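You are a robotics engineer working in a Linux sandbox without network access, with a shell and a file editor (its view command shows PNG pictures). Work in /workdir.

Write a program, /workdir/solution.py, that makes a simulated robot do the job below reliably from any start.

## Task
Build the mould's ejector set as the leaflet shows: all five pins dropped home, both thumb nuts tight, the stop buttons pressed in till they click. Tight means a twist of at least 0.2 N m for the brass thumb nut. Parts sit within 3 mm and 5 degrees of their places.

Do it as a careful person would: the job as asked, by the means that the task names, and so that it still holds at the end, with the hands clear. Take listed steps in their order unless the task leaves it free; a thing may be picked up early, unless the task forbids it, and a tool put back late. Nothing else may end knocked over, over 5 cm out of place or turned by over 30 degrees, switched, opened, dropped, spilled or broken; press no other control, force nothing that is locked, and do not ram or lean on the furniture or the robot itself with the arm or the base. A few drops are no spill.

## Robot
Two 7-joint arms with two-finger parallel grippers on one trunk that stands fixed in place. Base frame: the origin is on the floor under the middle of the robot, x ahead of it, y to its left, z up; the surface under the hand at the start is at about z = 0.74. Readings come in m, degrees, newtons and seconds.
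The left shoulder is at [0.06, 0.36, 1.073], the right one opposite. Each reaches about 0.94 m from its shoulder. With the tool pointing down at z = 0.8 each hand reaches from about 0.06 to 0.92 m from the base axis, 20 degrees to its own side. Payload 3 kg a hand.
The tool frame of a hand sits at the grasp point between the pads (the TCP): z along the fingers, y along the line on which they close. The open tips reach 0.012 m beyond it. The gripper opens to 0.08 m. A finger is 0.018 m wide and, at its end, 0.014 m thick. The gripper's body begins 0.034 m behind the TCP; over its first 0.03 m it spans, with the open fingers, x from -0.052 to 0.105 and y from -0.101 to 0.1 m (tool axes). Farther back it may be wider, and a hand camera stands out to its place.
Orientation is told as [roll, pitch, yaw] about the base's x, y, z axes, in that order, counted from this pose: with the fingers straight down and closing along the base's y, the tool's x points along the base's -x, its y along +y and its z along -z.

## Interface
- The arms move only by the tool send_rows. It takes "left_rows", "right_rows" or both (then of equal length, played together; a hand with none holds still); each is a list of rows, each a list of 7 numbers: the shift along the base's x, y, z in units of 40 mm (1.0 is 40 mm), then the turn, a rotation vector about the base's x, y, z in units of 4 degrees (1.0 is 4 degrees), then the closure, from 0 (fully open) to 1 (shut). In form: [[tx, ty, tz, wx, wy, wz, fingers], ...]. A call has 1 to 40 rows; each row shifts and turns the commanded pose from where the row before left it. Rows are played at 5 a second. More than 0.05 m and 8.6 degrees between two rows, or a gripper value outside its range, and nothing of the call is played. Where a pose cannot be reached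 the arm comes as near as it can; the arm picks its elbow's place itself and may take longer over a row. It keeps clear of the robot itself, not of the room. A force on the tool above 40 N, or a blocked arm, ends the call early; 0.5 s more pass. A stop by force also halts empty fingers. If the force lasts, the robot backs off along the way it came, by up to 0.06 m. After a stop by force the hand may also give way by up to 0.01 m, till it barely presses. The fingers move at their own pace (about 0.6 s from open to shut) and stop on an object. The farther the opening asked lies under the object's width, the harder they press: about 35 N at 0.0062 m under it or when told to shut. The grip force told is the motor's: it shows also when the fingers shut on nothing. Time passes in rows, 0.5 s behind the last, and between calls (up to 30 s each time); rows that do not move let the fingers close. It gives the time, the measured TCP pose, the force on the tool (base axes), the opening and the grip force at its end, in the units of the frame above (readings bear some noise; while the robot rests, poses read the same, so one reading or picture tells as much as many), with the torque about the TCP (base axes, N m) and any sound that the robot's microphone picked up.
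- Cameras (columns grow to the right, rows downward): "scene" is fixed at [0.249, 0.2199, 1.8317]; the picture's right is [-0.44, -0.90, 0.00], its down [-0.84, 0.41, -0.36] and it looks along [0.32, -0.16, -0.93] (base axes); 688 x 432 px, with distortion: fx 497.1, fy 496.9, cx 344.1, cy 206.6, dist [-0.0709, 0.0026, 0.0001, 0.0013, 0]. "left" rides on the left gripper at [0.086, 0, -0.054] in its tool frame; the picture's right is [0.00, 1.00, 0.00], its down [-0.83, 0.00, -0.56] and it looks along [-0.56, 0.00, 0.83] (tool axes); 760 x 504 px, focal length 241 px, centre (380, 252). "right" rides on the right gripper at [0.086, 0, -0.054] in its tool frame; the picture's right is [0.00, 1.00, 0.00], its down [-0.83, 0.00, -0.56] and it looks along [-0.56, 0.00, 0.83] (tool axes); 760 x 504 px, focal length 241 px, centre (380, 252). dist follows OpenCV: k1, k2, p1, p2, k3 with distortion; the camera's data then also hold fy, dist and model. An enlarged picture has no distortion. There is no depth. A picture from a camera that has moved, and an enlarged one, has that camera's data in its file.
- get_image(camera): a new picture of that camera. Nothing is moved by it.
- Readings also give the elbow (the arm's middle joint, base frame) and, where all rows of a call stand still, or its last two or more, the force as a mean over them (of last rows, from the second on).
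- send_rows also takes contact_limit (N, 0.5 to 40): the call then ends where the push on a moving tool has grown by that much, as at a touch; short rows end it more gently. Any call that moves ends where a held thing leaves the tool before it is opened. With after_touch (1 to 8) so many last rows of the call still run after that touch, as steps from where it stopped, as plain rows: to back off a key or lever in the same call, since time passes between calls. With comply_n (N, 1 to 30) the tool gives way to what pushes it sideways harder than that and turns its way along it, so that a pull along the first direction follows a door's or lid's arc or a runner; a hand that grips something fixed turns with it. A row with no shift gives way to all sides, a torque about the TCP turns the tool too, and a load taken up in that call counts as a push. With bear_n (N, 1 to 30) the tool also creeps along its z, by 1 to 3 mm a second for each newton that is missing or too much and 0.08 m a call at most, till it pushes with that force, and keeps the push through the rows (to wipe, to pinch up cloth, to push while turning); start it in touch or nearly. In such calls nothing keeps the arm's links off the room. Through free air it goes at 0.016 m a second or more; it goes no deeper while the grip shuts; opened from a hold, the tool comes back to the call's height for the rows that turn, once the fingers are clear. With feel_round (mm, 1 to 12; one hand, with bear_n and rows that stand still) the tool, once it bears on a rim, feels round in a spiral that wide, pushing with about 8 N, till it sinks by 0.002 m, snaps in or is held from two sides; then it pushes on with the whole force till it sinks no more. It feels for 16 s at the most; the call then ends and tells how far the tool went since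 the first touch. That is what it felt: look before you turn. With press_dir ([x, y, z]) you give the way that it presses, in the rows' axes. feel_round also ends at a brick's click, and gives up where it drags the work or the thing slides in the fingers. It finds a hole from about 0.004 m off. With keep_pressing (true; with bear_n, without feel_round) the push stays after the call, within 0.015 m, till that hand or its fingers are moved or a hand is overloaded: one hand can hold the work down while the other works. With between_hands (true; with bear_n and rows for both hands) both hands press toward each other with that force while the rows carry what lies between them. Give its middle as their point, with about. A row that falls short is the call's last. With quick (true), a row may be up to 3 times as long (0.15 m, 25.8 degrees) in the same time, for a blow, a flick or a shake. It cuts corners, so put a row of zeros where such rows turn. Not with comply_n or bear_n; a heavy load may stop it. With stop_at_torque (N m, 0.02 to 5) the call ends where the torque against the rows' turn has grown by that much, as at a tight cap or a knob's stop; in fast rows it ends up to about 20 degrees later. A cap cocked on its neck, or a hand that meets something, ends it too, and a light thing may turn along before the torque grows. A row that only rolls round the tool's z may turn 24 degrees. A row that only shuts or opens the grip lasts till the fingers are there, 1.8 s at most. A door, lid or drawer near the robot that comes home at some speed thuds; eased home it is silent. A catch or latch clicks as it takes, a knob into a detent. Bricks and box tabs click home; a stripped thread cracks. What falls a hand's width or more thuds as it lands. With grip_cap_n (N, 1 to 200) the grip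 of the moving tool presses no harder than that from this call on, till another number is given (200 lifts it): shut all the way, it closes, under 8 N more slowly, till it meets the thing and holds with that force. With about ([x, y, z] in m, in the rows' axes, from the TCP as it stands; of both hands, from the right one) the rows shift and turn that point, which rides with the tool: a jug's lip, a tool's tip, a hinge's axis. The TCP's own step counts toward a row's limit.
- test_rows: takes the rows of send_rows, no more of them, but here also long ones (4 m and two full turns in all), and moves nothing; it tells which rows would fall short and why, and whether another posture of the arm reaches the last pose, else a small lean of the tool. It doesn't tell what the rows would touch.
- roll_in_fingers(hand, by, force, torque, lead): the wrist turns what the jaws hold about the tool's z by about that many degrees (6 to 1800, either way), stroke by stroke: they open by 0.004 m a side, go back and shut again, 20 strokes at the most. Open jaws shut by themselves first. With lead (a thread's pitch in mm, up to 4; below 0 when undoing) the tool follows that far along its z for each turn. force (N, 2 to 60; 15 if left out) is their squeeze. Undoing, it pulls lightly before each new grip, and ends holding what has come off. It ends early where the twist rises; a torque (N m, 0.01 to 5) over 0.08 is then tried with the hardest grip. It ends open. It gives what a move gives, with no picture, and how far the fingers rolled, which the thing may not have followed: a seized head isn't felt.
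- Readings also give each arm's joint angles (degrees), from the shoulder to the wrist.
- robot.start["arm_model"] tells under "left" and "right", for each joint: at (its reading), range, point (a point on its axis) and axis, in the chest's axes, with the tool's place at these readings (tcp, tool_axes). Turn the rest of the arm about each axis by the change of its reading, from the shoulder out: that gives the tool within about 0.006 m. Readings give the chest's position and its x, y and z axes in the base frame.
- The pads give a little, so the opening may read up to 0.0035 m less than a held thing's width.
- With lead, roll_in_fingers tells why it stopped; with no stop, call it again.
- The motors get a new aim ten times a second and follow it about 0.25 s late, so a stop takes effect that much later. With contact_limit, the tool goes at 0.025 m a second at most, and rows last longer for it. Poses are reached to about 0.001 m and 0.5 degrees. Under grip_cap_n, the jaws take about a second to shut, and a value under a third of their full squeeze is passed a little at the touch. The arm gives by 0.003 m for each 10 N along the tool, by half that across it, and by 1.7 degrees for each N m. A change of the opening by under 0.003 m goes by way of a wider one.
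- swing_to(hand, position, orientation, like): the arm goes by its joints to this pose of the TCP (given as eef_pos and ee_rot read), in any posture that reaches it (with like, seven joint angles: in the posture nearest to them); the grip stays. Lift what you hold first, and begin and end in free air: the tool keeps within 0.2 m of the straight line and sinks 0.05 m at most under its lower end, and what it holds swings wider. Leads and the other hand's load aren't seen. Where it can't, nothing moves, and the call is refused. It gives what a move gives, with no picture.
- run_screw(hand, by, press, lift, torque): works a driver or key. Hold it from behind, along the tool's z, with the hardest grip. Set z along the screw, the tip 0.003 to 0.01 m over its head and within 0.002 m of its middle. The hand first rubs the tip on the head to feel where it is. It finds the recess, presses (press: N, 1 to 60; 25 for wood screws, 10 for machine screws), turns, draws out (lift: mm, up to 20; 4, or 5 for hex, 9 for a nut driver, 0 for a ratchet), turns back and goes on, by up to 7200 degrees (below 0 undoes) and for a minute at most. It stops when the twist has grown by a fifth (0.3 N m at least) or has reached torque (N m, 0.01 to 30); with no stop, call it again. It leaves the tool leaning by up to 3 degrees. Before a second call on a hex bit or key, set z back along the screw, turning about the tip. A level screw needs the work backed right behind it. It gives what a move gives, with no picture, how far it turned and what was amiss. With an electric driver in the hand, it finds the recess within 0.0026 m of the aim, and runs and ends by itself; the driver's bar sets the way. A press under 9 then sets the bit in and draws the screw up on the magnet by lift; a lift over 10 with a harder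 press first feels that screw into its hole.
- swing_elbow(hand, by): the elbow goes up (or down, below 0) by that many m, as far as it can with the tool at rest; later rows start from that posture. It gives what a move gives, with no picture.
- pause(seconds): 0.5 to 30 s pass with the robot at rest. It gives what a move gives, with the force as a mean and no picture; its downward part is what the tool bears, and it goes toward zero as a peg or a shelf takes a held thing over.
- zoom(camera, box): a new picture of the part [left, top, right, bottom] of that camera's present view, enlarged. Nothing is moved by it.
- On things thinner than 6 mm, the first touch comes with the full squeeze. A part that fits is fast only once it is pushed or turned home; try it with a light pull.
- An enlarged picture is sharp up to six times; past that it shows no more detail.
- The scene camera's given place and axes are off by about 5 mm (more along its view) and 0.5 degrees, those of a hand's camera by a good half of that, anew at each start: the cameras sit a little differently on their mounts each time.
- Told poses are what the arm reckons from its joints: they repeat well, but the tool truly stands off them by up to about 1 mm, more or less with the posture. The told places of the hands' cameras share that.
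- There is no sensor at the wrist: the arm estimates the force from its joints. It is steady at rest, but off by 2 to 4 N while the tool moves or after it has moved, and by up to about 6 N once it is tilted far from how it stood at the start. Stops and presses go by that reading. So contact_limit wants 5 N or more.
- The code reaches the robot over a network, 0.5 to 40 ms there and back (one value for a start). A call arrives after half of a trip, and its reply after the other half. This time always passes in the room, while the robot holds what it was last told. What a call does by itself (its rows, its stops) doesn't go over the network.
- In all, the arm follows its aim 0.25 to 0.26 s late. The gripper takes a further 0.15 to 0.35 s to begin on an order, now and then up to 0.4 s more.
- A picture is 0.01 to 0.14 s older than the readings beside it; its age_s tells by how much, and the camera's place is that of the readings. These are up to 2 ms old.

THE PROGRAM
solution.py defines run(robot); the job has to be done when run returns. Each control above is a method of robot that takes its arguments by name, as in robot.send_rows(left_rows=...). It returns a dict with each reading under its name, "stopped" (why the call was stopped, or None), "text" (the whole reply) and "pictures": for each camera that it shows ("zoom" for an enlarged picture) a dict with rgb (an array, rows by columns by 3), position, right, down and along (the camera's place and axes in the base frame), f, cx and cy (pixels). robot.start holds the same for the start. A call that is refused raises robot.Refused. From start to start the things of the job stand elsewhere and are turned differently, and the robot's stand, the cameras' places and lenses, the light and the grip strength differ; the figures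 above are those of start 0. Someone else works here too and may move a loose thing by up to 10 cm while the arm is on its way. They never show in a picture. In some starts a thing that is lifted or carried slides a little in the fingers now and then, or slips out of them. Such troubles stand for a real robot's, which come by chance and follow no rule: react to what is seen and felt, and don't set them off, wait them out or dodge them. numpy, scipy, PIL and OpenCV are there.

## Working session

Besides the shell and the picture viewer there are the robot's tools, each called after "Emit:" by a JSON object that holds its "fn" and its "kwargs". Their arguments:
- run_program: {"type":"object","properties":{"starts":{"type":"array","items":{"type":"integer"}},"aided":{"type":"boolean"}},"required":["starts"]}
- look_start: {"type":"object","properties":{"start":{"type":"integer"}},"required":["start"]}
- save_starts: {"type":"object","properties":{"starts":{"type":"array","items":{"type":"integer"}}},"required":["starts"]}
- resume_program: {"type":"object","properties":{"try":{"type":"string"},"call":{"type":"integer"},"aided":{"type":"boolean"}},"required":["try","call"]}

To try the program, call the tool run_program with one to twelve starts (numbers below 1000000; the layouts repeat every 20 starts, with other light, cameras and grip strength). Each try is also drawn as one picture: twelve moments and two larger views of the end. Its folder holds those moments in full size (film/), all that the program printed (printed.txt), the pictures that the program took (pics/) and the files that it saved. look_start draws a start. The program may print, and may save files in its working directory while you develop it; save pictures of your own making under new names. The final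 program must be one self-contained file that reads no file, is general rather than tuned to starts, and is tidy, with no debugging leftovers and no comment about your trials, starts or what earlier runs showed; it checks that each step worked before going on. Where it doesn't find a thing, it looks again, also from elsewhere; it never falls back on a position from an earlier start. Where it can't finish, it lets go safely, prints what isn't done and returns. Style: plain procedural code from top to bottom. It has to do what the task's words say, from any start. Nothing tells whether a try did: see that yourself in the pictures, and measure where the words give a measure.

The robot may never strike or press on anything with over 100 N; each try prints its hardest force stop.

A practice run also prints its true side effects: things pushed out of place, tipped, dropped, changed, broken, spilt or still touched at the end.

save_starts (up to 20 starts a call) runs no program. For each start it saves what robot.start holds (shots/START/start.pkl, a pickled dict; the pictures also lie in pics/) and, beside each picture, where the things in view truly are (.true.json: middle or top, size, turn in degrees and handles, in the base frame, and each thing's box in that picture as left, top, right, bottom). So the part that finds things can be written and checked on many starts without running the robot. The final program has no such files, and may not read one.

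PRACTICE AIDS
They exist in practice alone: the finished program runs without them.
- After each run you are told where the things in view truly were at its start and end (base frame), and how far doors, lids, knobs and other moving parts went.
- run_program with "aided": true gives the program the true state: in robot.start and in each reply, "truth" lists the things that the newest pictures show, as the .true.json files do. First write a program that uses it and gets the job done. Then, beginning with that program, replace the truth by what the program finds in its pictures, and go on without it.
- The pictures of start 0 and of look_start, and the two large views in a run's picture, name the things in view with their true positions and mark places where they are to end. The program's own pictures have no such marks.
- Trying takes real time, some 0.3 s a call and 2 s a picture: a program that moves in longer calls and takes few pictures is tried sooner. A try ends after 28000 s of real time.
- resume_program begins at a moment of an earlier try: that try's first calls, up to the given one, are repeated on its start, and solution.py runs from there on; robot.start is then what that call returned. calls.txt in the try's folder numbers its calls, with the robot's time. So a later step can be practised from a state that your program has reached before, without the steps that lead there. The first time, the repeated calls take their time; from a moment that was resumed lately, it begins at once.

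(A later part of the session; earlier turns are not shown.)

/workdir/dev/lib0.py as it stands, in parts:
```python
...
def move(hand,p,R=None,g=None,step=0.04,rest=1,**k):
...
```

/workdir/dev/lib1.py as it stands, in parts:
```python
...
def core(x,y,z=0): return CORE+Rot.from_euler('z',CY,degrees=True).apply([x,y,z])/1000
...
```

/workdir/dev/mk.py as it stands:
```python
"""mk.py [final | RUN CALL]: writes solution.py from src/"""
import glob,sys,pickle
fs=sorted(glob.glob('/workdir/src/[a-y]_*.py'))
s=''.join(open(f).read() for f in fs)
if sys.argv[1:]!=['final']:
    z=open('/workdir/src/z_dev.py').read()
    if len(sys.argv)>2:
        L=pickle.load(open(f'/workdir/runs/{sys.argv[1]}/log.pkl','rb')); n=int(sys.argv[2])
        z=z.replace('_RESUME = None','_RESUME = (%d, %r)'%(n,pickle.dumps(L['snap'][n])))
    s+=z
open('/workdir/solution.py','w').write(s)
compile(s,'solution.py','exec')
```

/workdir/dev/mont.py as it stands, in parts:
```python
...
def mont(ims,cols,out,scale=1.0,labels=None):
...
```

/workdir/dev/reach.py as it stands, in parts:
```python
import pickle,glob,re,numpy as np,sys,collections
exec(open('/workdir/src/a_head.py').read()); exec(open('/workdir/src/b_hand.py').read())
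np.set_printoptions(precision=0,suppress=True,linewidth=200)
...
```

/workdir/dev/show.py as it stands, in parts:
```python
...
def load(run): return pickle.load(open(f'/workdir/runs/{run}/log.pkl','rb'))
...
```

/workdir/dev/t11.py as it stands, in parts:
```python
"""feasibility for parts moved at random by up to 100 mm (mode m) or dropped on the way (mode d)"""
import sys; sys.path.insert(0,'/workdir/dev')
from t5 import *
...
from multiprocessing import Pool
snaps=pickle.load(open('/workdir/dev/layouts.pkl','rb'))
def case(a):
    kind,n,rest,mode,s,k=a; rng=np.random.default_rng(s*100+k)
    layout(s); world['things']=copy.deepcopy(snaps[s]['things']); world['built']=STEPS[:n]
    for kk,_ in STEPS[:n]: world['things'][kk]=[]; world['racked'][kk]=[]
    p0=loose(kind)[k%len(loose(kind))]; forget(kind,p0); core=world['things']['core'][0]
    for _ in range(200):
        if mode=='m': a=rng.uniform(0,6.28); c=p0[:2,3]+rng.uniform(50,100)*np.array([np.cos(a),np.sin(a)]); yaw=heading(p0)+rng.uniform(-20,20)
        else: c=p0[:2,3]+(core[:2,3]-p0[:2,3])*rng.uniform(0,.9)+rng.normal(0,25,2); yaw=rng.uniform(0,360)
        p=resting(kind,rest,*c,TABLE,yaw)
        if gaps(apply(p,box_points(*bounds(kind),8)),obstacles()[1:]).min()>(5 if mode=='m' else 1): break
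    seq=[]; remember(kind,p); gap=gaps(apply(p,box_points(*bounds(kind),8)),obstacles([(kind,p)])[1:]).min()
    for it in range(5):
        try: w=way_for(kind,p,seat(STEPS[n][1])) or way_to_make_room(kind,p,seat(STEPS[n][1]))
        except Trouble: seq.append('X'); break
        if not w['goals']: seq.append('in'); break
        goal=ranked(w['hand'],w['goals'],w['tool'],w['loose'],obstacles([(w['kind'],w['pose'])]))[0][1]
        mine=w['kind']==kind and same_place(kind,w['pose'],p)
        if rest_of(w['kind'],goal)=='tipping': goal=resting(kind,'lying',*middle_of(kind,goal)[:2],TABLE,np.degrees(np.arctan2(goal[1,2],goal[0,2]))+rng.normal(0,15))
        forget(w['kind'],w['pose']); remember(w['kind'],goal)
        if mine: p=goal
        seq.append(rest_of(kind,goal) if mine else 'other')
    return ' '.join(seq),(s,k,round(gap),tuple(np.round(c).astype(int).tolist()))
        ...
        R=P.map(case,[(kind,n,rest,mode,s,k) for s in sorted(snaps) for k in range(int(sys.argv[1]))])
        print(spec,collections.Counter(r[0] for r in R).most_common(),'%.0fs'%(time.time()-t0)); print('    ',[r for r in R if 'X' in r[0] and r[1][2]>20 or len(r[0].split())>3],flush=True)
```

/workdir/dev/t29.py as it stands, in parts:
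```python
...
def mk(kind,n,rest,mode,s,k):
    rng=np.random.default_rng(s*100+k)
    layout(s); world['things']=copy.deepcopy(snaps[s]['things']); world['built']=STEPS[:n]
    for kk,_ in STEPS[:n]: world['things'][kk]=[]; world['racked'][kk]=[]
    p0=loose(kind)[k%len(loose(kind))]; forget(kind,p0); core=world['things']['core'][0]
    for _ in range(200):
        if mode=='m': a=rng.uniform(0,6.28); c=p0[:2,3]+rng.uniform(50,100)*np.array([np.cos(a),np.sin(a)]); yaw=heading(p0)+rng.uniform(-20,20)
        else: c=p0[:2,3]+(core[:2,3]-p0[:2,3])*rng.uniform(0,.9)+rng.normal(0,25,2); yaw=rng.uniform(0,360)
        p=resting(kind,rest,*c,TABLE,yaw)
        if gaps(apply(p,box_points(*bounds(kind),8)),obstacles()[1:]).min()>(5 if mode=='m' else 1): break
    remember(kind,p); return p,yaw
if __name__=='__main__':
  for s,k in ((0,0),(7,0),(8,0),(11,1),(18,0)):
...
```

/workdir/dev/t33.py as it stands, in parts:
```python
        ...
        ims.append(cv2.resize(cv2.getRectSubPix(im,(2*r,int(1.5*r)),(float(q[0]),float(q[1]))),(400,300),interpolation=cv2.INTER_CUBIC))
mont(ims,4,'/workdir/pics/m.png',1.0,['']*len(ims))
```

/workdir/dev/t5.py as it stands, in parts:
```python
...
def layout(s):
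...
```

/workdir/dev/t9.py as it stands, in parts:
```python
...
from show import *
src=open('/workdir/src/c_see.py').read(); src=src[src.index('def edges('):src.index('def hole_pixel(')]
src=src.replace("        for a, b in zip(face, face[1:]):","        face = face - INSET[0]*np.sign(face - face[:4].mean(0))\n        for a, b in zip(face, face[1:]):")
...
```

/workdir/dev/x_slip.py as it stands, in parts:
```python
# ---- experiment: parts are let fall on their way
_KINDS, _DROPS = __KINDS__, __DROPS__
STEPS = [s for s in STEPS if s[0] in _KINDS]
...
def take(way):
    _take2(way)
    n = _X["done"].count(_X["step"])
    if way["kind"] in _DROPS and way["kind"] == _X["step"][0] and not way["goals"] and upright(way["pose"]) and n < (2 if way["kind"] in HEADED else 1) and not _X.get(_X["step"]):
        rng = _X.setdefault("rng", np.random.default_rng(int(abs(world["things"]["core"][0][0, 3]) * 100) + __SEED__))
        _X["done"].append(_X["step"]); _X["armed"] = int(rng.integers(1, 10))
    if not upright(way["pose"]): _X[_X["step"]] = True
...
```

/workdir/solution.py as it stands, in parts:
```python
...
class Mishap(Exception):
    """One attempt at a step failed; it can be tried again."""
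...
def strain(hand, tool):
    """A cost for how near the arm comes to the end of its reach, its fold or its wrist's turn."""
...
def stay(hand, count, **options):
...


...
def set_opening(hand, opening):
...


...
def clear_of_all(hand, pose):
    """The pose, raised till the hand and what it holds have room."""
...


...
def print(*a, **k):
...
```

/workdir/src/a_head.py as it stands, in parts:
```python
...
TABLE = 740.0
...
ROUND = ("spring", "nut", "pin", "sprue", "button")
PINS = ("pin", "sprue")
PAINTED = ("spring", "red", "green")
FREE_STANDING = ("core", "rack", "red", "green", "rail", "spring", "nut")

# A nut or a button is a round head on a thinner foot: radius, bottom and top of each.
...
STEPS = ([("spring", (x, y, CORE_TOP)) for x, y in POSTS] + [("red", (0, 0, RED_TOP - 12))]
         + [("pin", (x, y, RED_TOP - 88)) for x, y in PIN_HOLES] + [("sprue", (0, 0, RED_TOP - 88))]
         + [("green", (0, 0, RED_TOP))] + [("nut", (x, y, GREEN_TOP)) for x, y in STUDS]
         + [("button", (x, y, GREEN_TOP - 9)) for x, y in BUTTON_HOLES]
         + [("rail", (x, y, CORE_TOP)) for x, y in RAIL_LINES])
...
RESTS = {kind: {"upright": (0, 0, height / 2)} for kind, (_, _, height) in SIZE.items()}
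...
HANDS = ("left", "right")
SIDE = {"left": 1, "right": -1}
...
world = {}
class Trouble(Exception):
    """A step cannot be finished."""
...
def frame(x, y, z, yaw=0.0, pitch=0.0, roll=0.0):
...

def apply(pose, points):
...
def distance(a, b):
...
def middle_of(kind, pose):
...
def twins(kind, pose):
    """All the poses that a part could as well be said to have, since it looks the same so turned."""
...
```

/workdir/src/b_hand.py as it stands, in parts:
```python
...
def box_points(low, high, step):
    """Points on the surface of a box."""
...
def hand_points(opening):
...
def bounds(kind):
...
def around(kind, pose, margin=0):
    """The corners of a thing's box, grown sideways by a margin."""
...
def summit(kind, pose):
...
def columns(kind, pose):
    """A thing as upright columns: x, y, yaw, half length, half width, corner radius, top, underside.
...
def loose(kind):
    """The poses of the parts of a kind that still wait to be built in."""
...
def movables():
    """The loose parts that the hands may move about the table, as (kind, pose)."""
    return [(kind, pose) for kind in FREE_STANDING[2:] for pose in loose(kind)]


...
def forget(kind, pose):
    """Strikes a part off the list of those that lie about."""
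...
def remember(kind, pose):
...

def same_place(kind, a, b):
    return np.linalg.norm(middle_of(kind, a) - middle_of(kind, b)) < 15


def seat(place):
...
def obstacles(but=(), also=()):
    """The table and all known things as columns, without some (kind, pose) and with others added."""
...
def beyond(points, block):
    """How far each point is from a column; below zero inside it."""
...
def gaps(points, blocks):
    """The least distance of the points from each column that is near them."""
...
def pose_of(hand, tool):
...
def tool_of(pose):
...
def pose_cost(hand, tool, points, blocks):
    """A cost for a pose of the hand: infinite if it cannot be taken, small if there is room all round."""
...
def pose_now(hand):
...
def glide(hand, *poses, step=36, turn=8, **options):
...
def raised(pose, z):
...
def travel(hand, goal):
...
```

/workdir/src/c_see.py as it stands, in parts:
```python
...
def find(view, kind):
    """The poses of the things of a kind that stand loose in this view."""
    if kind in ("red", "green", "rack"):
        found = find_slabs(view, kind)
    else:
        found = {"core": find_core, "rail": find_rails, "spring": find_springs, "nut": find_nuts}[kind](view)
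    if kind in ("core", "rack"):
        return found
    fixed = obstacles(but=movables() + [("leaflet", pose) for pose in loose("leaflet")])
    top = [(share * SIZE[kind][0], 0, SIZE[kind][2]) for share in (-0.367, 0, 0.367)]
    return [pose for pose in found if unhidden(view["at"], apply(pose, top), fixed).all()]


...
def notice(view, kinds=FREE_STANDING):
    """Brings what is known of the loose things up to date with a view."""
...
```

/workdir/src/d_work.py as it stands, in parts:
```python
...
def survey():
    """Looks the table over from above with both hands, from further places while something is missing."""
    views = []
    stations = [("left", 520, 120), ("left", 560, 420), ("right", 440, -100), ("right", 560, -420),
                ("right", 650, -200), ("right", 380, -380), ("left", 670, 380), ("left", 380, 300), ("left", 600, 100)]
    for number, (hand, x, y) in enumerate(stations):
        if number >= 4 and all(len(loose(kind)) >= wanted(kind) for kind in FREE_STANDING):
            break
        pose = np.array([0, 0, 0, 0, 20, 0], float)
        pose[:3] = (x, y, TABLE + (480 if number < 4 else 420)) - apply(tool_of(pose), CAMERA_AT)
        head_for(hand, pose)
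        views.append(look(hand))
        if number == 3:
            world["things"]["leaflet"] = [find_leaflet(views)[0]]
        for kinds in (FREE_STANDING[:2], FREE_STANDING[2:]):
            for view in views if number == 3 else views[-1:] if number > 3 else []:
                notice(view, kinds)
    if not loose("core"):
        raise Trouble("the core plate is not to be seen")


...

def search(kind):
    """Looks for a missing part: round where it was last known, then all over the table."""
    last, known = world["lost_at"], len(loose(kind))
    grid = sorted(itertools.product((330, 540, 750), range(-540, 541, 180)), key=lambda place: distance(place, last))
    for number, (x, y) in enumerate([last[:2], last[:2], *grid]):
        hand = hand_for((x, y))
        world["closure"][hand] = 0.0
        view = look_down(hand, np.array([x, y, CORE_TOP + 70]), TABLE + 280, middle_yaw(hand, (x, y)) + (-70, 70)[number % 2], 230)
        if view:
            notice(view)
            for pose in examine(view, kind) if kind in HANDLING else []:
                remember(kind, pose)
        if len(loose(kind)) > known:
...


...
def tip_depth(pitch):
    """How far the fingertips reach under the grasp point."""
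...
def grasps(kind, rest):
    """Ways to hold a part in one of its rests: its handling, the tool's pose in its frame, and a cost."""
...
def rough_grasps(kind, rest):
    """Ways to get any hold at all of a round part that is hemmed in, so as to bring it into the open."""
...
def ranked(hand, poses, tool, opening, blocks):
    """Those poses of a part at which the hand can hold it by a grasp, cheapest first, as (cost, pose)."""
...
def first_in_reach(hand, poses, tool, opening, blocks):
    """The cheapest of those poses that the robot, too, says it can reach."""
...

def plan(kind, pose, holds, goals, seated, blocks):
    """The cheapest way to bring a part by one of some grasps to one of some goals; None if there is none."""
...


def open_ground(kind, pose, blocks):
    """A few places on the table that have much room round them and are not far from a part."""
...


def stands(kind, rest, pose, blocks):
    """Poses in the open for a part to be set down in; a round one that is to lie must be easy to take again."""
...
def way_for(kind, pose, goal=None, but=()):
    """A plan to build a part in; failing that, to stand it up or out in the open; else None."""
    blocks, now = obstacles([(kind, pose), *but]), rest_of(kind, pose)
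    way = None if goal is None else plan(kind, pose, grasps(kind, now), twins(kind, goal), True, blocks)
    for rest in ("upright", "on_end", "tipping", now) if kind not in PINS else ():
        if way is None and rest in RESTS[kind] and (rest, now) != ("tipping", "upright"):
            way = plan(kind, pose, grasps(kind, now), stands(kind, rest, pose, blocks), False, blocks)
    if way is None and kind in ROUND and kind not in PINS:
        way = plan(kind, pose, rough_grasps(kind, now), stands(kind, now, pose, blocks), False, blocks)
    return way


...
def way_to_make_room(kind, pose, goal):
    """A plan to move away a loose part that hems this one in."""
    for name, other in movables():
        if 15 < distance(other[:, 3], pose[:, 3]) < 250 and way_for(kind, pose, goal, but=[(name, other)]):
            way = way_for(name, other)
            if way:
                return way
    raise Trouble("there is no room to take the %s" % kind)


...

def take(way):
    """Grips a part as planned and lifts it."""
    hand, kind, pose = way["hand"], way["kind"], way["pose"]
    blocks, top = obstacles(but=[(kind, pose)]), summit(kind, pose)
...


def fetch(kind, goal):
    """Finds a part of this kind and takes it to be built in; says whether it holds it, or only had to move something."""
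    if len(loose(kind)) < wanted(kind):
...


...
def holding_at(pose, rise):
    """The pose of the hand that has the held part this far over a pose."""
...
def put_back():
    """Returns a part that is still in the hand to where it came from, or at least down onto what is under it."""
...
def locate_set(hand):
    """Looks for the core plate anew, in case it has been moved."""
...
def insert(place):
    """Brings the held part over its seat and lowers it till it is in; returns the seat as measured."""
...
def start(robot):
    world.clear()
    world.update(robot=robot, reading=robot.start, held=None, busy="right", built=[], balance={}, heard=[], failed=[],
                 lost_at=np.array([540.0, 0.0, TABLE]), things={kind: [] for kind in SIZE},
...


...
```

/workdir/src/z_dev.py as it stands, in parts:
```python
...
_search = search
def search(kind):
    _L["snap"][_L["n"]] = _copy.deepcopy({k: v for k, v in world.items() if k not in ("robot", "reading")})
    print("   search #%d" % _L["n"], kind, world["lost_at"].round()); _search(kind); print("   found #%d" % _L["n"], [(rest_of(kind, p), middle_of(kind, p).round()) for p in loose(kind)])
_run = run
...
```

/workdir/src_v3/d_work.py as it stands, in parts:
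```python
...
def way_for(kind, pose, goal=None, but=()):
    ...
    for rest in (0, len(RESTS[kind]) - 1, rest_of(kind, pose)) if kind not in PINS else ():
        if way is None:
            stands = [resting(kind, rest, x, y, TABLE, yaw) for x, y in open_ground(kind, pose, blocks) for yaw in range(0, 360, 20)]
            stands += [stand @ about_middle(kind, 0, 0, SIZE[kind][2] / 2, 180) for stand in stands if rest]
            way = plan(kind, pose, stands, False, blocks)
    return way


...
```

```bash
cd /workdir; python3 - <<'EOF'
def sub(f, a, b, n=1):
    s = open(f).read(); assert s.count(a) == n, (f, a, s.count(a)); open(f, 'w').write(s.replace(a, b))
A, B, C, D = 'src/a_head.py', 'src/b_hand.py', 'src/c_see.py', 'src/d_work.py'
sub(D, '''    search(kind)
    if len(loose(kind)) > count:
        world["built"].remove((kind, place))
''', '''    world["built"].append((kind, place))  # so that it is not found again where it belongs
    search(kind, others=())
    world["built"].pop()
    if len(loose(kind)) > count:
''')
sub(D, 'def search(kind):', 'def search(kind, others=FREE_STANDING):')
sub(D, '''            notice(view)
            for pose in examine''', '''            notice(view, others)
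            for pose in examine''')
sub('src/z_dev.py', 'def search(kind):', 'def search(kind, **k):')
sub('src/z_dev.py', '_search(kind);', '_search(kind, **k);')
sub(D, '''    """A plan to move away a loose part that hems this one in."""
    for name, other in movables():
        if 15 < distance(other[:, 3], pose[:, 3]) < 250 and way_for(kind, pose, goal, but=[(name, other)]):
            way = way_for(name, other)
            if way:
                return way
    raise Trouble("there is no room to take the %s" % kind)
''', '''    """A plan to move away a loose part that hems this one in, or None."""
    for name, other in movables():
        if 15 < distance(other[:, 3], pose[:, 3]) < 250 and way_for(kind, pose, goal, but=[(name, other)]):
            way = way_for(name, other)
            if way:
                return way
    return None


def pushes(kind, pose):
    """Ways to slide a thing straight along the table with the fingertips, a fixture only a little."""
    own, blocks = columns(kind, pose)[0], obstacles()
    ahead = blocks[(blocks[:, 6] == TABLE) | (beyond(blocks[:, [0, 1, 7]], own) > 0)]
    body, found = apply(pose, box_points(*bounds(kind), 15)), []
    least = np.minimum(gaps(body, ahead) - 2, 3)
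    low, high = np.minimum(body.min(0) - 8, (400, -560, 0)), np.maximum(body.max(0) + 8, (850, 560, 0))
    tips = TABLE + {"core": 56, "rack": 23}.get(kind, max(own[6] - TABLE - 40, 4))
    for side in range(4):
        line, deep, broad = frame(0, 0, 0, own[2] + 90 * side)[:3, 0], own[3 + side % 2], own[4 - side % 2]
        room = next((far for far in range(5, 230, 10) if (gaps(body + far * line, ahead) < least).any()
                     or (body + far * line < low).any() or (body + far * line > high).any()), 230)
        for hand, turn, pitch in itertools.product(HANDS, range(0, 360, 90), (0, -24, 24, 45, 55)):
            opening = 0 if turn % 180 else round(np.clip(2 * broad - 34, 0, 70))
            tool, points = tool_of([0, 0, tips + tip_depth(pitch), own[2] + 90 * side + turn, pitch, 0]), hand_points(opening)
            front = max(point @ line for point in apply(tool, points) if point[2] < own[6])
            tool = frame(*((*own[:2], 0) - (deep + front + 5) * line)) @ tool
            cost = pose_cost(hand, tool, points, blocks) if front < 30 else np.inf
            for far in range(20, min(room, 50 if kind in FIXTURES else 230), 25):
                if cost < np.inf:
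                    cost = max(cost, pose_cost(hand, frame(*(far + 5) * line) @ tool, points, ahead)) + 1
                    found.append(dict(cost=cost, kind=kind, pose=pose, hand=hand, tool=tool, opening=opening, line=line, far=far))
    best = {(tuple(push["line"]), push["far"]): push for push in sorted(found, key=lambda push: -push["cost"])}
    return [push for push in best.values() if push["cost"] < np.inf]


def push_to_make_room(kind, pose, goal):
    """The best push after which a part can be taken: of the part itself, or of a fixture that hems it in."""
    things = [(name, other) for name in FIXTURES for other in loose(name)
              if name not in world["pushed"] and distance(other[:, 3], pose[:, 3]) < 280]
    if kind not in ROUND and around(kind, pose)[:, 2].min() < TABLE + 3:
        things.append((kind, pose))
    options = []
    for name, other in things:
        for push in pushes(name, other):
            after = frame(*push["far"] * push["line"]) @ other
            move(name, other, after)
            way = way_for(kind, after if name == kind else pose, goal)
            move(name, after, other)
            if way:
                options.append((push["cost"] + way["cost"] + 30 * (name in FIXTURES) + 30 * bool(way["goals"]), push))
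    if not options:
        raise Trouble("there is no room to take the %s" % kind)
    return min(options, key=lambda option: option[0])[1]
''')
sub(A, 'FREE_STANDING = ("core", "rack", "red", "green", "rail", "spring", "nut")\n', 'FIXTURES = ("core", "rack")\nMOVABLE = ("red", "green", "rail", "spring", "nut")\nFREE_STANDING = FIXTURES + MOVABLE\n')
sub(B, 'for kind in FREE_STANDING[2:] for', 'for kind in MOVABLE for')
sub(B, 'if kind in ("core", "rack"):', 'if kind in FIXTURES:')
sub(C, 'if kind in ("core", "rack"):', 'if kind in FIXTURES:')
sub(D, 'for kinds in (FREE_STANDING[:2], FREE_STANDING[2:]):', 'for kinds in (FIXTURES, MOVABLE):')
sub(B, '''def same_place(''', '''def move(kind, before, after):
    forget(kind, before)
    remember(kind, after)


def same_place(''')
sub(D, '''def fetch(kind, goal):
''', '''def shove(push):
    """Slides a thing along the table as planned."""
    hand, kind, line = push["hand"], push["kind"], np.r_[push["line"], 0, 0, 0]
    first_in_reach(hand, [np.eye(4)], push["tool"], push["opening"], obstacles())
    start = pose_of(hand, push["tool"])
    world["closure"][hand] = 1 - push["opening"] / 80
    travel(hand, raised(start, summit(kind, push["pose"]) + 30))
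    if glide(hand, start, step=3, contact_limit=8):
        glide(hand, start + (push["far"] + 5) * line, step=4)
        moved = max((pose_now(hand) - start) @ line - 5, 0)
        move(kind, push["pose"], frame(*moved * push["line"]) @ push["pose"])
        world["pushed"].append(kind)
        glide(hand, pose_now(hand) - 5 * line, step=4)
    else:
        world["failed"].append((hand, push["tool"]))
    glide(hand, raised(pose_now(hand), start[2] + 100), step=12)
    if kind == "core":
        locate_set(hand)


def fetch(kind, goal):
''')
sub(D, '''    take(way)
    if way["goals"]:
''', '''    if way is None:
        shove(push_to_make_room(kind, pose, goal))
        return False
    take(way)
    if way["goals"]:
''')
sub(D, 'balance={}, heard=[], failed=[],', 'balance={}, heard=[], failed=[], pushed=[],')
s=open('dev/t11.py').read()
s=s.replace('''        try: w=way_for(kind,p,seat(STEPS[n][1])) or way_to_make_room(kind,p,seat(STEPS[n][1]))
        except Trouble: seq.append('X'); break
''','''        w=way_for(kind,p,seat(STEPS[n][1])) or way_to_make_room(kind,p,seat(STEPS[n][1]))
        if w is None:
            try: u=push_to_make_room(kind,p,seat(STEPS[n][1]))
            except Trouble: seq.append('X'); break
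            q=frame(*u['far']*u['line'])@u['pose']; move(u['kind'],u['pose'],q); world['pushed'].append(u['kind']); seq.append('push-'+u['kind'])
            if u['kind']==kind: p=q
            continue
''').replace("layout(s); world['things']","layout(s); world['pushed']=[]; world['things']").replace("if 'X' in r[0] and r[1][2]>20 or len(r[0].split())>3","if 'X' in r[0] or len(r[0].split())>4")
s=s.replace("""        else: c=p0""","""        elif mode=='c': a=rng.uniform(0,6.28); c=core[:2,3]+rng.uniform(70,170)*np.array([np.cos(a),np.sin(a)]); yaw=rng.uniform(0,360)
        else: c=p0""").replace(""">(5 if mode=='m' else 1): break""",""">(5 if mode=='m' else 1) or (mode=='c' and kind in ROUND and -12<beyond(np.r_[c,0],columns('core',core)[0])<15 and gaps(apply(p,box_points(*bounds(kind),8)),obstacles([('core',core)])[1:]).min()>1): break""")
open('dev/t11.py','w').write(s)
EOF
python3 dev/mk.py final; OMP_NUM_THREADS=1 timeout 570 python3 dev/t11.py 2 green:upright:d red:upright:d rail:lying:d rail:upright:d 2>&1 | cut -c1-600
```

```text
green:upright:d [('in', 35), ('push-green in', 3), ('other in', 1), ('push-core in', 1)] 9s
     []
red:upright:d [('in', 39), ('push-core in', 1)] 1s
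     []
rail:lying:d [('on_end upright in', 33), ('push-rail lying on_end upright in', 3), ('push-rail on_end upright in', 1), ('other on_end upright in', 1), ('X', 1), ('on_end on_end upright in', 1)] 12s
     [('push-rail lying on_end upright in', (7, 0, 26, (468, 92))), ('push-rail lying on_end upright in', (8, 0, 27, (647, 228))), ('X', (11, 1, 26, (666, 154))), ('push-rail lying on_end upright in', (18, 0, 27, (581, 52)))]
rail:upright:d [('in', 38), ('X', 2)] 5s
     [('X', (9, 1, 4, (361, 80))), ('X', (18, 0, 4, (489, 3)))]
```

```bash
cd /workdir; OMP_NUM_THREADS=1 timeout 575 python3 dev/t11.py 2 green:upright:c red:upright:c rail:lying:c rail:upright:c nut:upright:c spring:upright:c spring:lying:c 2>&1 | cut -c1-700
```

```text
green:upright:c [('in', 14), ('push-green in', 13), ('X', 6), ('push-core in', 6), ('other in', 1)] 60s
     [('X', (2, 1, 13, (645, -95))), ('X', (7, 0, 10, (615, -16))), ('X', (7, 1, 11, (638, -164))), ('X', (10, 1, 16, (585, 210))), ('X', (11, 0, 3, (545, -152))), ('X', (12, 0, 7, (484, 44)))]
red:upright:c [('in', 37), ('push-red in', 2), ('push-core in', 1)] 3s
     []
rail:lying:c [('on_end upright in', 13), ('push-rail on_end upright in', 10), ('X', 7), ('push-core on_end upright in', 3), ('push-rail lying on_end upright in', 2), ('lying on_end upright in', 1), ('push-core lying on_end upright in', 1), ('push-rail lying on_end on_end upright', 1), ('push-core on_end upright upright upright', 1), ('on_end on_end upright in', 1)] 27s
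     [('X', (2, 1, 22, (645, -95))), ('push-core lying on_end upright in', (3, 1, 24, (751, -146))), ('push-rail lying on_end upright in', (5, 0, 14, (647, 34))), ('push-rail lying on_end upright in', (5, 1, 25, (372, 30))), ('push-rail lying on_end on_end upright', (6, 1, 12, (354, -106))), ('X', (7, 0, 8, (615, -16))), ('X', (7, 1, 10, (638, -164))), ('X', (8, 0, 6, (668, 172))), ('X', (10, 1, 12, (585, 210))), ('X', (11, 0, 10, (545, -152))), ('push-core on_end upright upright upright', (13, 1, 7, (415, 19))), ('X', (17, 0, 2, (675, -137)))]
rail:upright:c [('in', 27), ('push-core in', 6), ('push-rail in', 4), ('X', 3)] 36s
     [('X', (4, 0, 11, (549, 138))), ('X', (10, 1, 14, (579, 2))), ('X', (13, 1, 2, (631, 35)))]
nut:upright:c [('in', 22), ('push-core in', 7), ('X', 7), ('upright in', 2), ('other upright in', 1), ('push-core upright in', 1)] 367s
     [('X', (1, 1, -18, (560, 42))), ('X', (2, 1, 14, (749, 19))), ('X', (6, 1, -26, (523, -85))), ('X', (8, 1, -3, (717, 84))), ('X', (11, 1, -22, (671, -80))), ('X', (13, 0, -11, (618, -61))), ('X', (13, 1, -4, (630, -7)))]
```

```bash
cd /workdir; cat > dev/t34.py <<'EOF'
import sys; sys.path.insert(0,'/workdir/dev')
from t5 import *
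import copy
from mont import mont
snaps=pickle.load(open('/workdir/dev/layouts.pkl','rb'))
src=open('/workdir/dev/t11.py').read(); src=src[src.index('def case'):src.index('    seq=[]')]+'    remember(kind,p); return p\n'; exec(src)
ims=[];lab=[]
for a in sys.argv[1:]:
    kind,rest,s,k=a.split(':'); n=[x[0] for x in STEPS].index(kind); p=case((kind,n,rest,'c',int(s),int(k)))
    im=np.full((380,380,3),255,np.uint8); core=world['things']['core'][0]
    P=lambda q:(int(190-(q[1]-core[1,3])*.55),int(190-(q[0]-core[0,3])*.55))
    for b in obstacles()[1:]:
        q=apply(frame(b[0],b[1],0,b[2]),[(u*(b[3]+b[5]),v*(b[4]+b[5]),0) for u,v in((1,1),(1,-1),(-1,-1),(-1,1))]); cv2.polylines(im,[np.array([P(x) for x in q])],True,(0,0,0))
    cv2.polylines(im,[cv2.convexHull(np.array([P(x) for x in around(kind,p)]))],True,(255,0,0),2); cv2.line(im,P((400,-900)),P((400,900)),(200,200,200))
    for name,o in [(kind,p)]*(kind not in ROUND)+[(f,loose(f)[0]) for f in FIXTURES]:
        for u in pushes(name,o): cv2.arrowedLine(im,P(middle_of(name,o)),P(middle_of(name,o)+u['far']*u['line']),(0,0,255))
    ims.append(im); lab.append(a)
mont(ims,4,'/workdir/pics/m.png',1.0,lab)
EOF
OMP_NUM_THREADS=1 python3 dev/t34.py green:upright:{2:1,7:0,7:1,10:1,11:0,12:0} rail:lying:{8:0,17:0} rail:upright:{4:0,10:1} nut:upright:{2:1,8:1}
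```

```text
(no output)
```

View /workdir/pics/m.png

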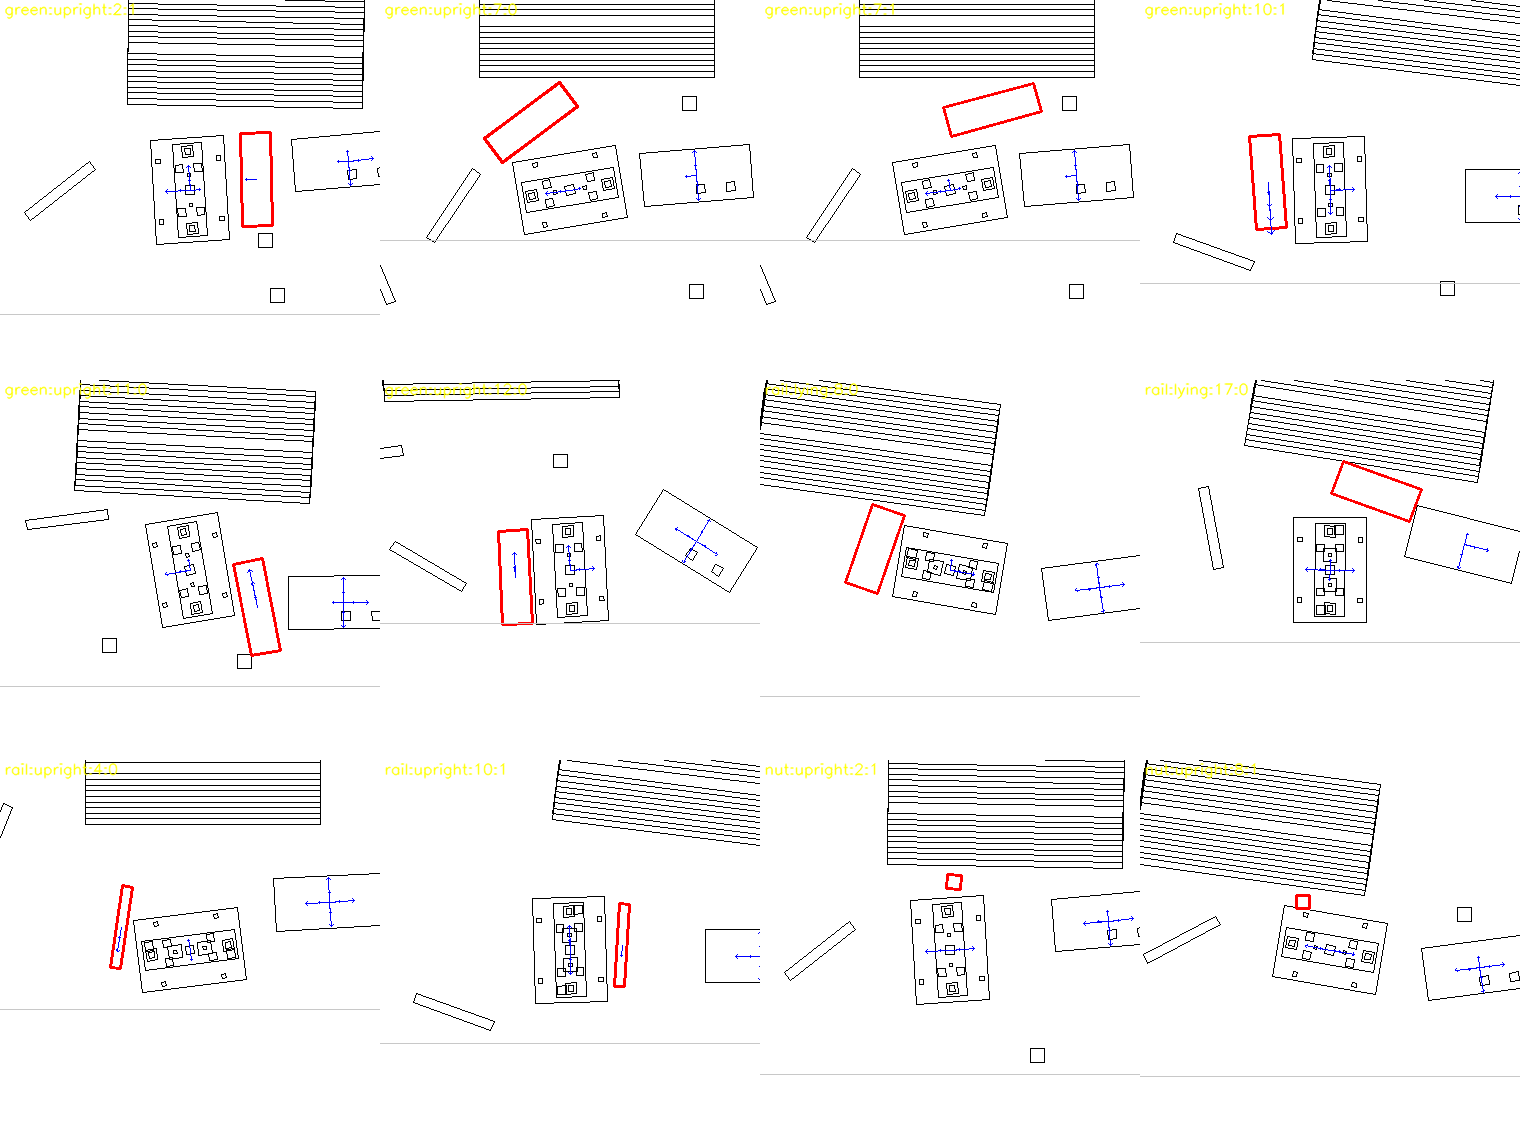

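```bash
cd /workdir; python3 - <<'EOF'
def sub(f, a, b, n=1):
    s = open(f).read(); assert s.count(a) == n, (f, a, s.count(a)); open(f, 'w').write(s.replace(a, b))
A, B, C, D = 'src/a_head.py', 'src/b_hand.py', 'src/c_see.py', 'src/d_work.py'
sub(D, '''def push_to_make_room(kind, pose, goal):
    """The best push after which a part can be taken: of the part itself, or of a fixture that hems it in."""
''', '''def spacing(pose):
    return sum(min(distance(pose[:, 3], other[:, 3]), 250) for name in FIXTURES for other in loose(name))


def push_to_make_room(kind, pose, goal):
    """The best push, of a part or of a fixture that hems it in, after which it can be taken or at least has more room."""
''')
sub(D, '''    options = []
    for name, other in things:
        for push in pushes(name, other):
            after = frame(*push["far"] * push["line"]) @ other
            move(name, other, after)
            way = way_for(kind, after if name == kind else pose, goal)
            move(name, after, other)
            if way:
                options.append((push["cost"] + way["cost"] + 30 * (name in FIXTURES) + 30 * bool(way["goals"]), push))
''', '''    options, before = [], spacing(pose)
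    for name, other in things:
        for push in pushes(name, other):
            after = frame(*push["far"] * push["line"]) @ other
            part = after if name == kind else pose
            move(name, other, after)
            gain = spacing(part) - before
            way = way_for(kind, part, goal) if gain > -10 else None
            move(name, after, other)
            if way or gain > 12:
                left = 1000 - 5 * gain if way is None else way["cost"] + 40 * way["detours"]
                options.append((push["cost"] + left + 30 * (name in FIXTURES), push))
''')
sub(D, '''    way = None if goal is None else plan(kind, pose, grasps(kind, now), twins(kind, goal), True, blocks)
    for rest in ("upright", "on_end", "tipping", now) if kind not in PINS else ():
        if way is None and rest in RESTS[kind] and (rest, now) != ("tipping", "upright"):
            way = plan(kind, pose, grasps(kind, now), stands(kind, rest, pose, blocks), False, blocks)
    if way is None and kind in ROUND and kind not in PINS:
        way = plan(kind, pose, rough_grasps(kind, now), stands(kind, now, pose, blocks), False, blocks)
    return way
''', '''    poses, holds = twins(kind, pose), grasps(kind, now)
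    choices = [] if goal is None else [(poses, holds, None)]
    if kind not in PINS:
        choices += [(poses, holds, rest) for rest in dict.fromkeys(("upright", "on_end", "tipping", now))
                    if rest in RESTS[kind] and (rest, now) != ("tipping", "upright")]
    if kind in ROUND and kind not in PINS:
        choices.append(([pose], rough_grasps(kind, now), now))
    for detours, (poses, holds, rest) in enumerate(choices):
        takings = ways_to_take(poses, holds, blocks)
        if takings:
            goals = twins(kind, goal) if rest is None else stands(kind, rest, pose, blocks)
            way = plan(takings, goals, rest is None, blocks)
            if way:
                return dict(way, kind=kind, pose=pose, detours=detours)
    return None
''')
s=open(D).read(); i=s.index('def plan(kind'); j=s.index('def open_ground')
s=s[:i]+'''def ways_to_take(poses, holds, blocks):
    """The grasps by which either hand can take a part, cheapest first. poses are the part's twins."""
    found = []
    for hand, grasp in itertools.product(HANDS, holds):
        for cost, pose in ranked(hand, poses, grasp["tool"], grasp["wide"], blocks)[:1]:
            cost += grasp["cost"] + 2 * (hand != world["busy"]) + max(-SIDE[hand] * pose[1, 3], 0) / 40
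            found.append(dict(grasp, cost=cost, hand=hand, yaw=pose_of(hand, pose @ grasp["tool"])[3]))
    return sorted(found, key=lambda way: way["cost"])


def plan(takings, goals, seated, blocks):
    """The cheapest way to bring a part by one of those grasps to one of some goals; None if there is none."""
    best = {"cost": np.inf}
    for way in takings:
        if way["cost"] < best["cost"] and not (seated and way["drop"] is None):
            lifted = [frame(0, 0, way["drop"] if seated else 0) @ goal for goal in goals]
            for cost, _ in ranked(way["hand"], lifted, way["tool"], way["loose"], blocks)[:1]:
                if way["cost"] + cost < best["cost"]:
                    best = dict(way, cost=way["cost"] + cost, goals=None if seated else goals)
    return best if best["cost"] < np.inf else None


'''+s[j:]
open(D,'w').write(s)
EOF
python3 dev/mk.py final; OMP_NUM_THREADS=1 timeout 575 python3 dev/t11.py 2 green:upright:c rail:lying:c rail:upright:c spring:upright:c nut:upright:c 2>&1 | cut -c1-500
```

```text
green:upright:c [('in', 14), ('push-green in', 12), ('push-core in', 7), ('push-core push-green in', 2), ('other in', 1), ('push-core push-rack push-green in', 1), ('X', 1), ('push-rack push-core X', 1), ('push-rack push-core in', 1)] 52s
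     [('X', (7, 0, 10, (615, -16))), ('push-rack push-core X', (7, 1, 11, (638, -164)))]
rail:lying:c [('on_end upright in', 13), ('push-rail on_end upright in', 11), ('push-core on_end upright in', 5), ('push-rack push-core push-rail on_end upright', 2), ('push-rack push-core X', 2), ('lying on_end upright in', 1), ('push-core lying on_end upright in', 1), ('X', 1), ('push-core X', 1), ('push-core push-rail X', 1), ('push-core on_end upright upright upright', 1), ('on_end on_end upright in', 1)] 27s
     [('push-rack push-core push-rail on_end upright', (2, 1, 22, (645, -95))), ('push-core lying on_end upright in', (3, 1, 24, (751, -146))), ('X', (7, 0, 8, (615, -16))), ('push-rack push-core X', (7, 1, 10, (638, -164))), ('push-core X', (8, 0, 6, (668, 172))), ('push-core push-rail X', (10, 1, 12, (585, 210))), ('push-rack push-core push-rail on_end upright', (11, 0, 10, (545, -152))), ('push-core on_end upright upright upright', (13, 1, 7, (415, 19))), ('push-rack push-core X', (17, 0, 2, 
rail:upright:c [('in', 27), ('push-core in', 8), ('push-core X', 2), ('X', 1), ('push-rail push-rack push-core X', 1), ('push-rail in', 1)] 25s
     [('X', (4, 0, 11, (549, 138))), ('push-rail push-rack push-core X', (7, 1, 31, (638, -164))), ('push-core X', (10, 1, 14, (579, 2))), ('push-core X', (13, 1, 2, (631, 35)))]
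spring:upright:c [('in', 21), ('push-core in', 9), ('push-core X', 3), ('upright in', 3), ('push-rack X', 1), ('push-core upright in', 1), ('other in', 1), ('other upright in', 1)] 202s
     [('push-rack X', (1, 1, -17, (560, 42))), ('push-core X', (8, 1, 0, (717, 84))), ('push-core X', (11, 1, -19, (671, -80))), ('push-core X', (14, 0, -18, (613, -12)))]
nut:upright:c [('in', 22), ('push-core in', 7), ('push-core X', 5), ('upright in', 2), ('push-rack X', 1), ('push-core push-rack in', 1), ('other upright in', 1), ('push-core upright in', 1)] 260s
     [('push-rack X', (1, 1, -18, (560, 42))), ('push-core X', (2, 1, 14, (749, 19))), ('push-core X', (8, 1, -3, (717, 84))), ('push-core X', (11, 1, -22, (671, -80))), ('push-core X', (13, 0, -11, (618, -61))), ('push-core X', (13, 1, -4, (630, -7)))]
```

```bash
cd /workdir; sed -i 's/way = way_for(kind, part, goal) if gain > -10 else None/way = way_for(kind, part, goal)/' src/d_work.py; cat > dev/x_near.py <<'EOF'

# ---- experiment: parts are let fall close to the core
_X = {"done": []}
_take2, _build2, _shove = take, build, shove
def shove(push):
    print("PUSH", push["kind"], push["hand"], push["far"], push["line"].round(2)[:2], pose_of(push["hand"], push["tool"]).round(), push["opening"]); _shove(push)
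    print("   got pushed", [middle_of(push["kind"], p).round() for p in loose(push["kind"])])
def take(way):
    _take2(way)
    kind, hand = way["kind"], way["hand"]
    if kind in __DROPS__ and kind == _X["step"][0] and not way["goals"] and kind not in _X["done"]:
        _X["done"].append(kind)
        core = world["things"]["core"][0]; rng = np.random.default_rng(int(abs(core[0, 3]) * 100) + len(_X["done"]) + __SEED__)
        for _ in range(3000):
            a = rng.uniform(0, 6.28); c = core[:2, 3] + rng.uniform(70, 150) * np.array([np.cos(a), np.sin(a)])
            p = frame(*c, TABLE, rng.uniform(0, 360)); g = gaps(apply(p, box_points(*bounds(kind), 8)), obstacles()[1:])
            if not (3 < g.min() and g[0] < (8 if kind in ROUND else 35) and 420 < c[0] < core[0, 3] + 60): continue
            h = clear_of_all(hand, holding_at(p, 5))
            if strain(hand, tool_of(h)) < 3 and (_ > 300 or kind in ROUND or way_for(kind, p, seat(_X["step"][1])) is None): break
        travel(hand, h); world["held"] = None; set_opening(hand, way["wide"]); stay(hand, 5)
        glide(hand, raised(pose_now(hand), h[2] + 50))
        world["lost_at"] = h[:3]; print("DROP", kind, h.round())
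        raise Mishap("dropped")
def build(kind, place):
    _X["step"] = (kind, place); world["pushed"] = []
    if _X.get("skip") and kind != "rail": return
    try:
        _build2(kind, place)
    except Trouble as t:
        print("TROUBLE", t)
        if world["held"]: put_back()
        _X["skip"] = _X.get("skip") or kind in ("spring", "red", "green")
        STEPS.remove((kind, place)); STEPS.insert(0, ("leaflet", (0, 0, 0)))
EOF
python3 dev/mk.py; sed 's/__DROPS__/("spring","green","nut","rail")/; s/__SEED__/0/' dev/x_near.py >> solution.py
```

```text
(no output)
```

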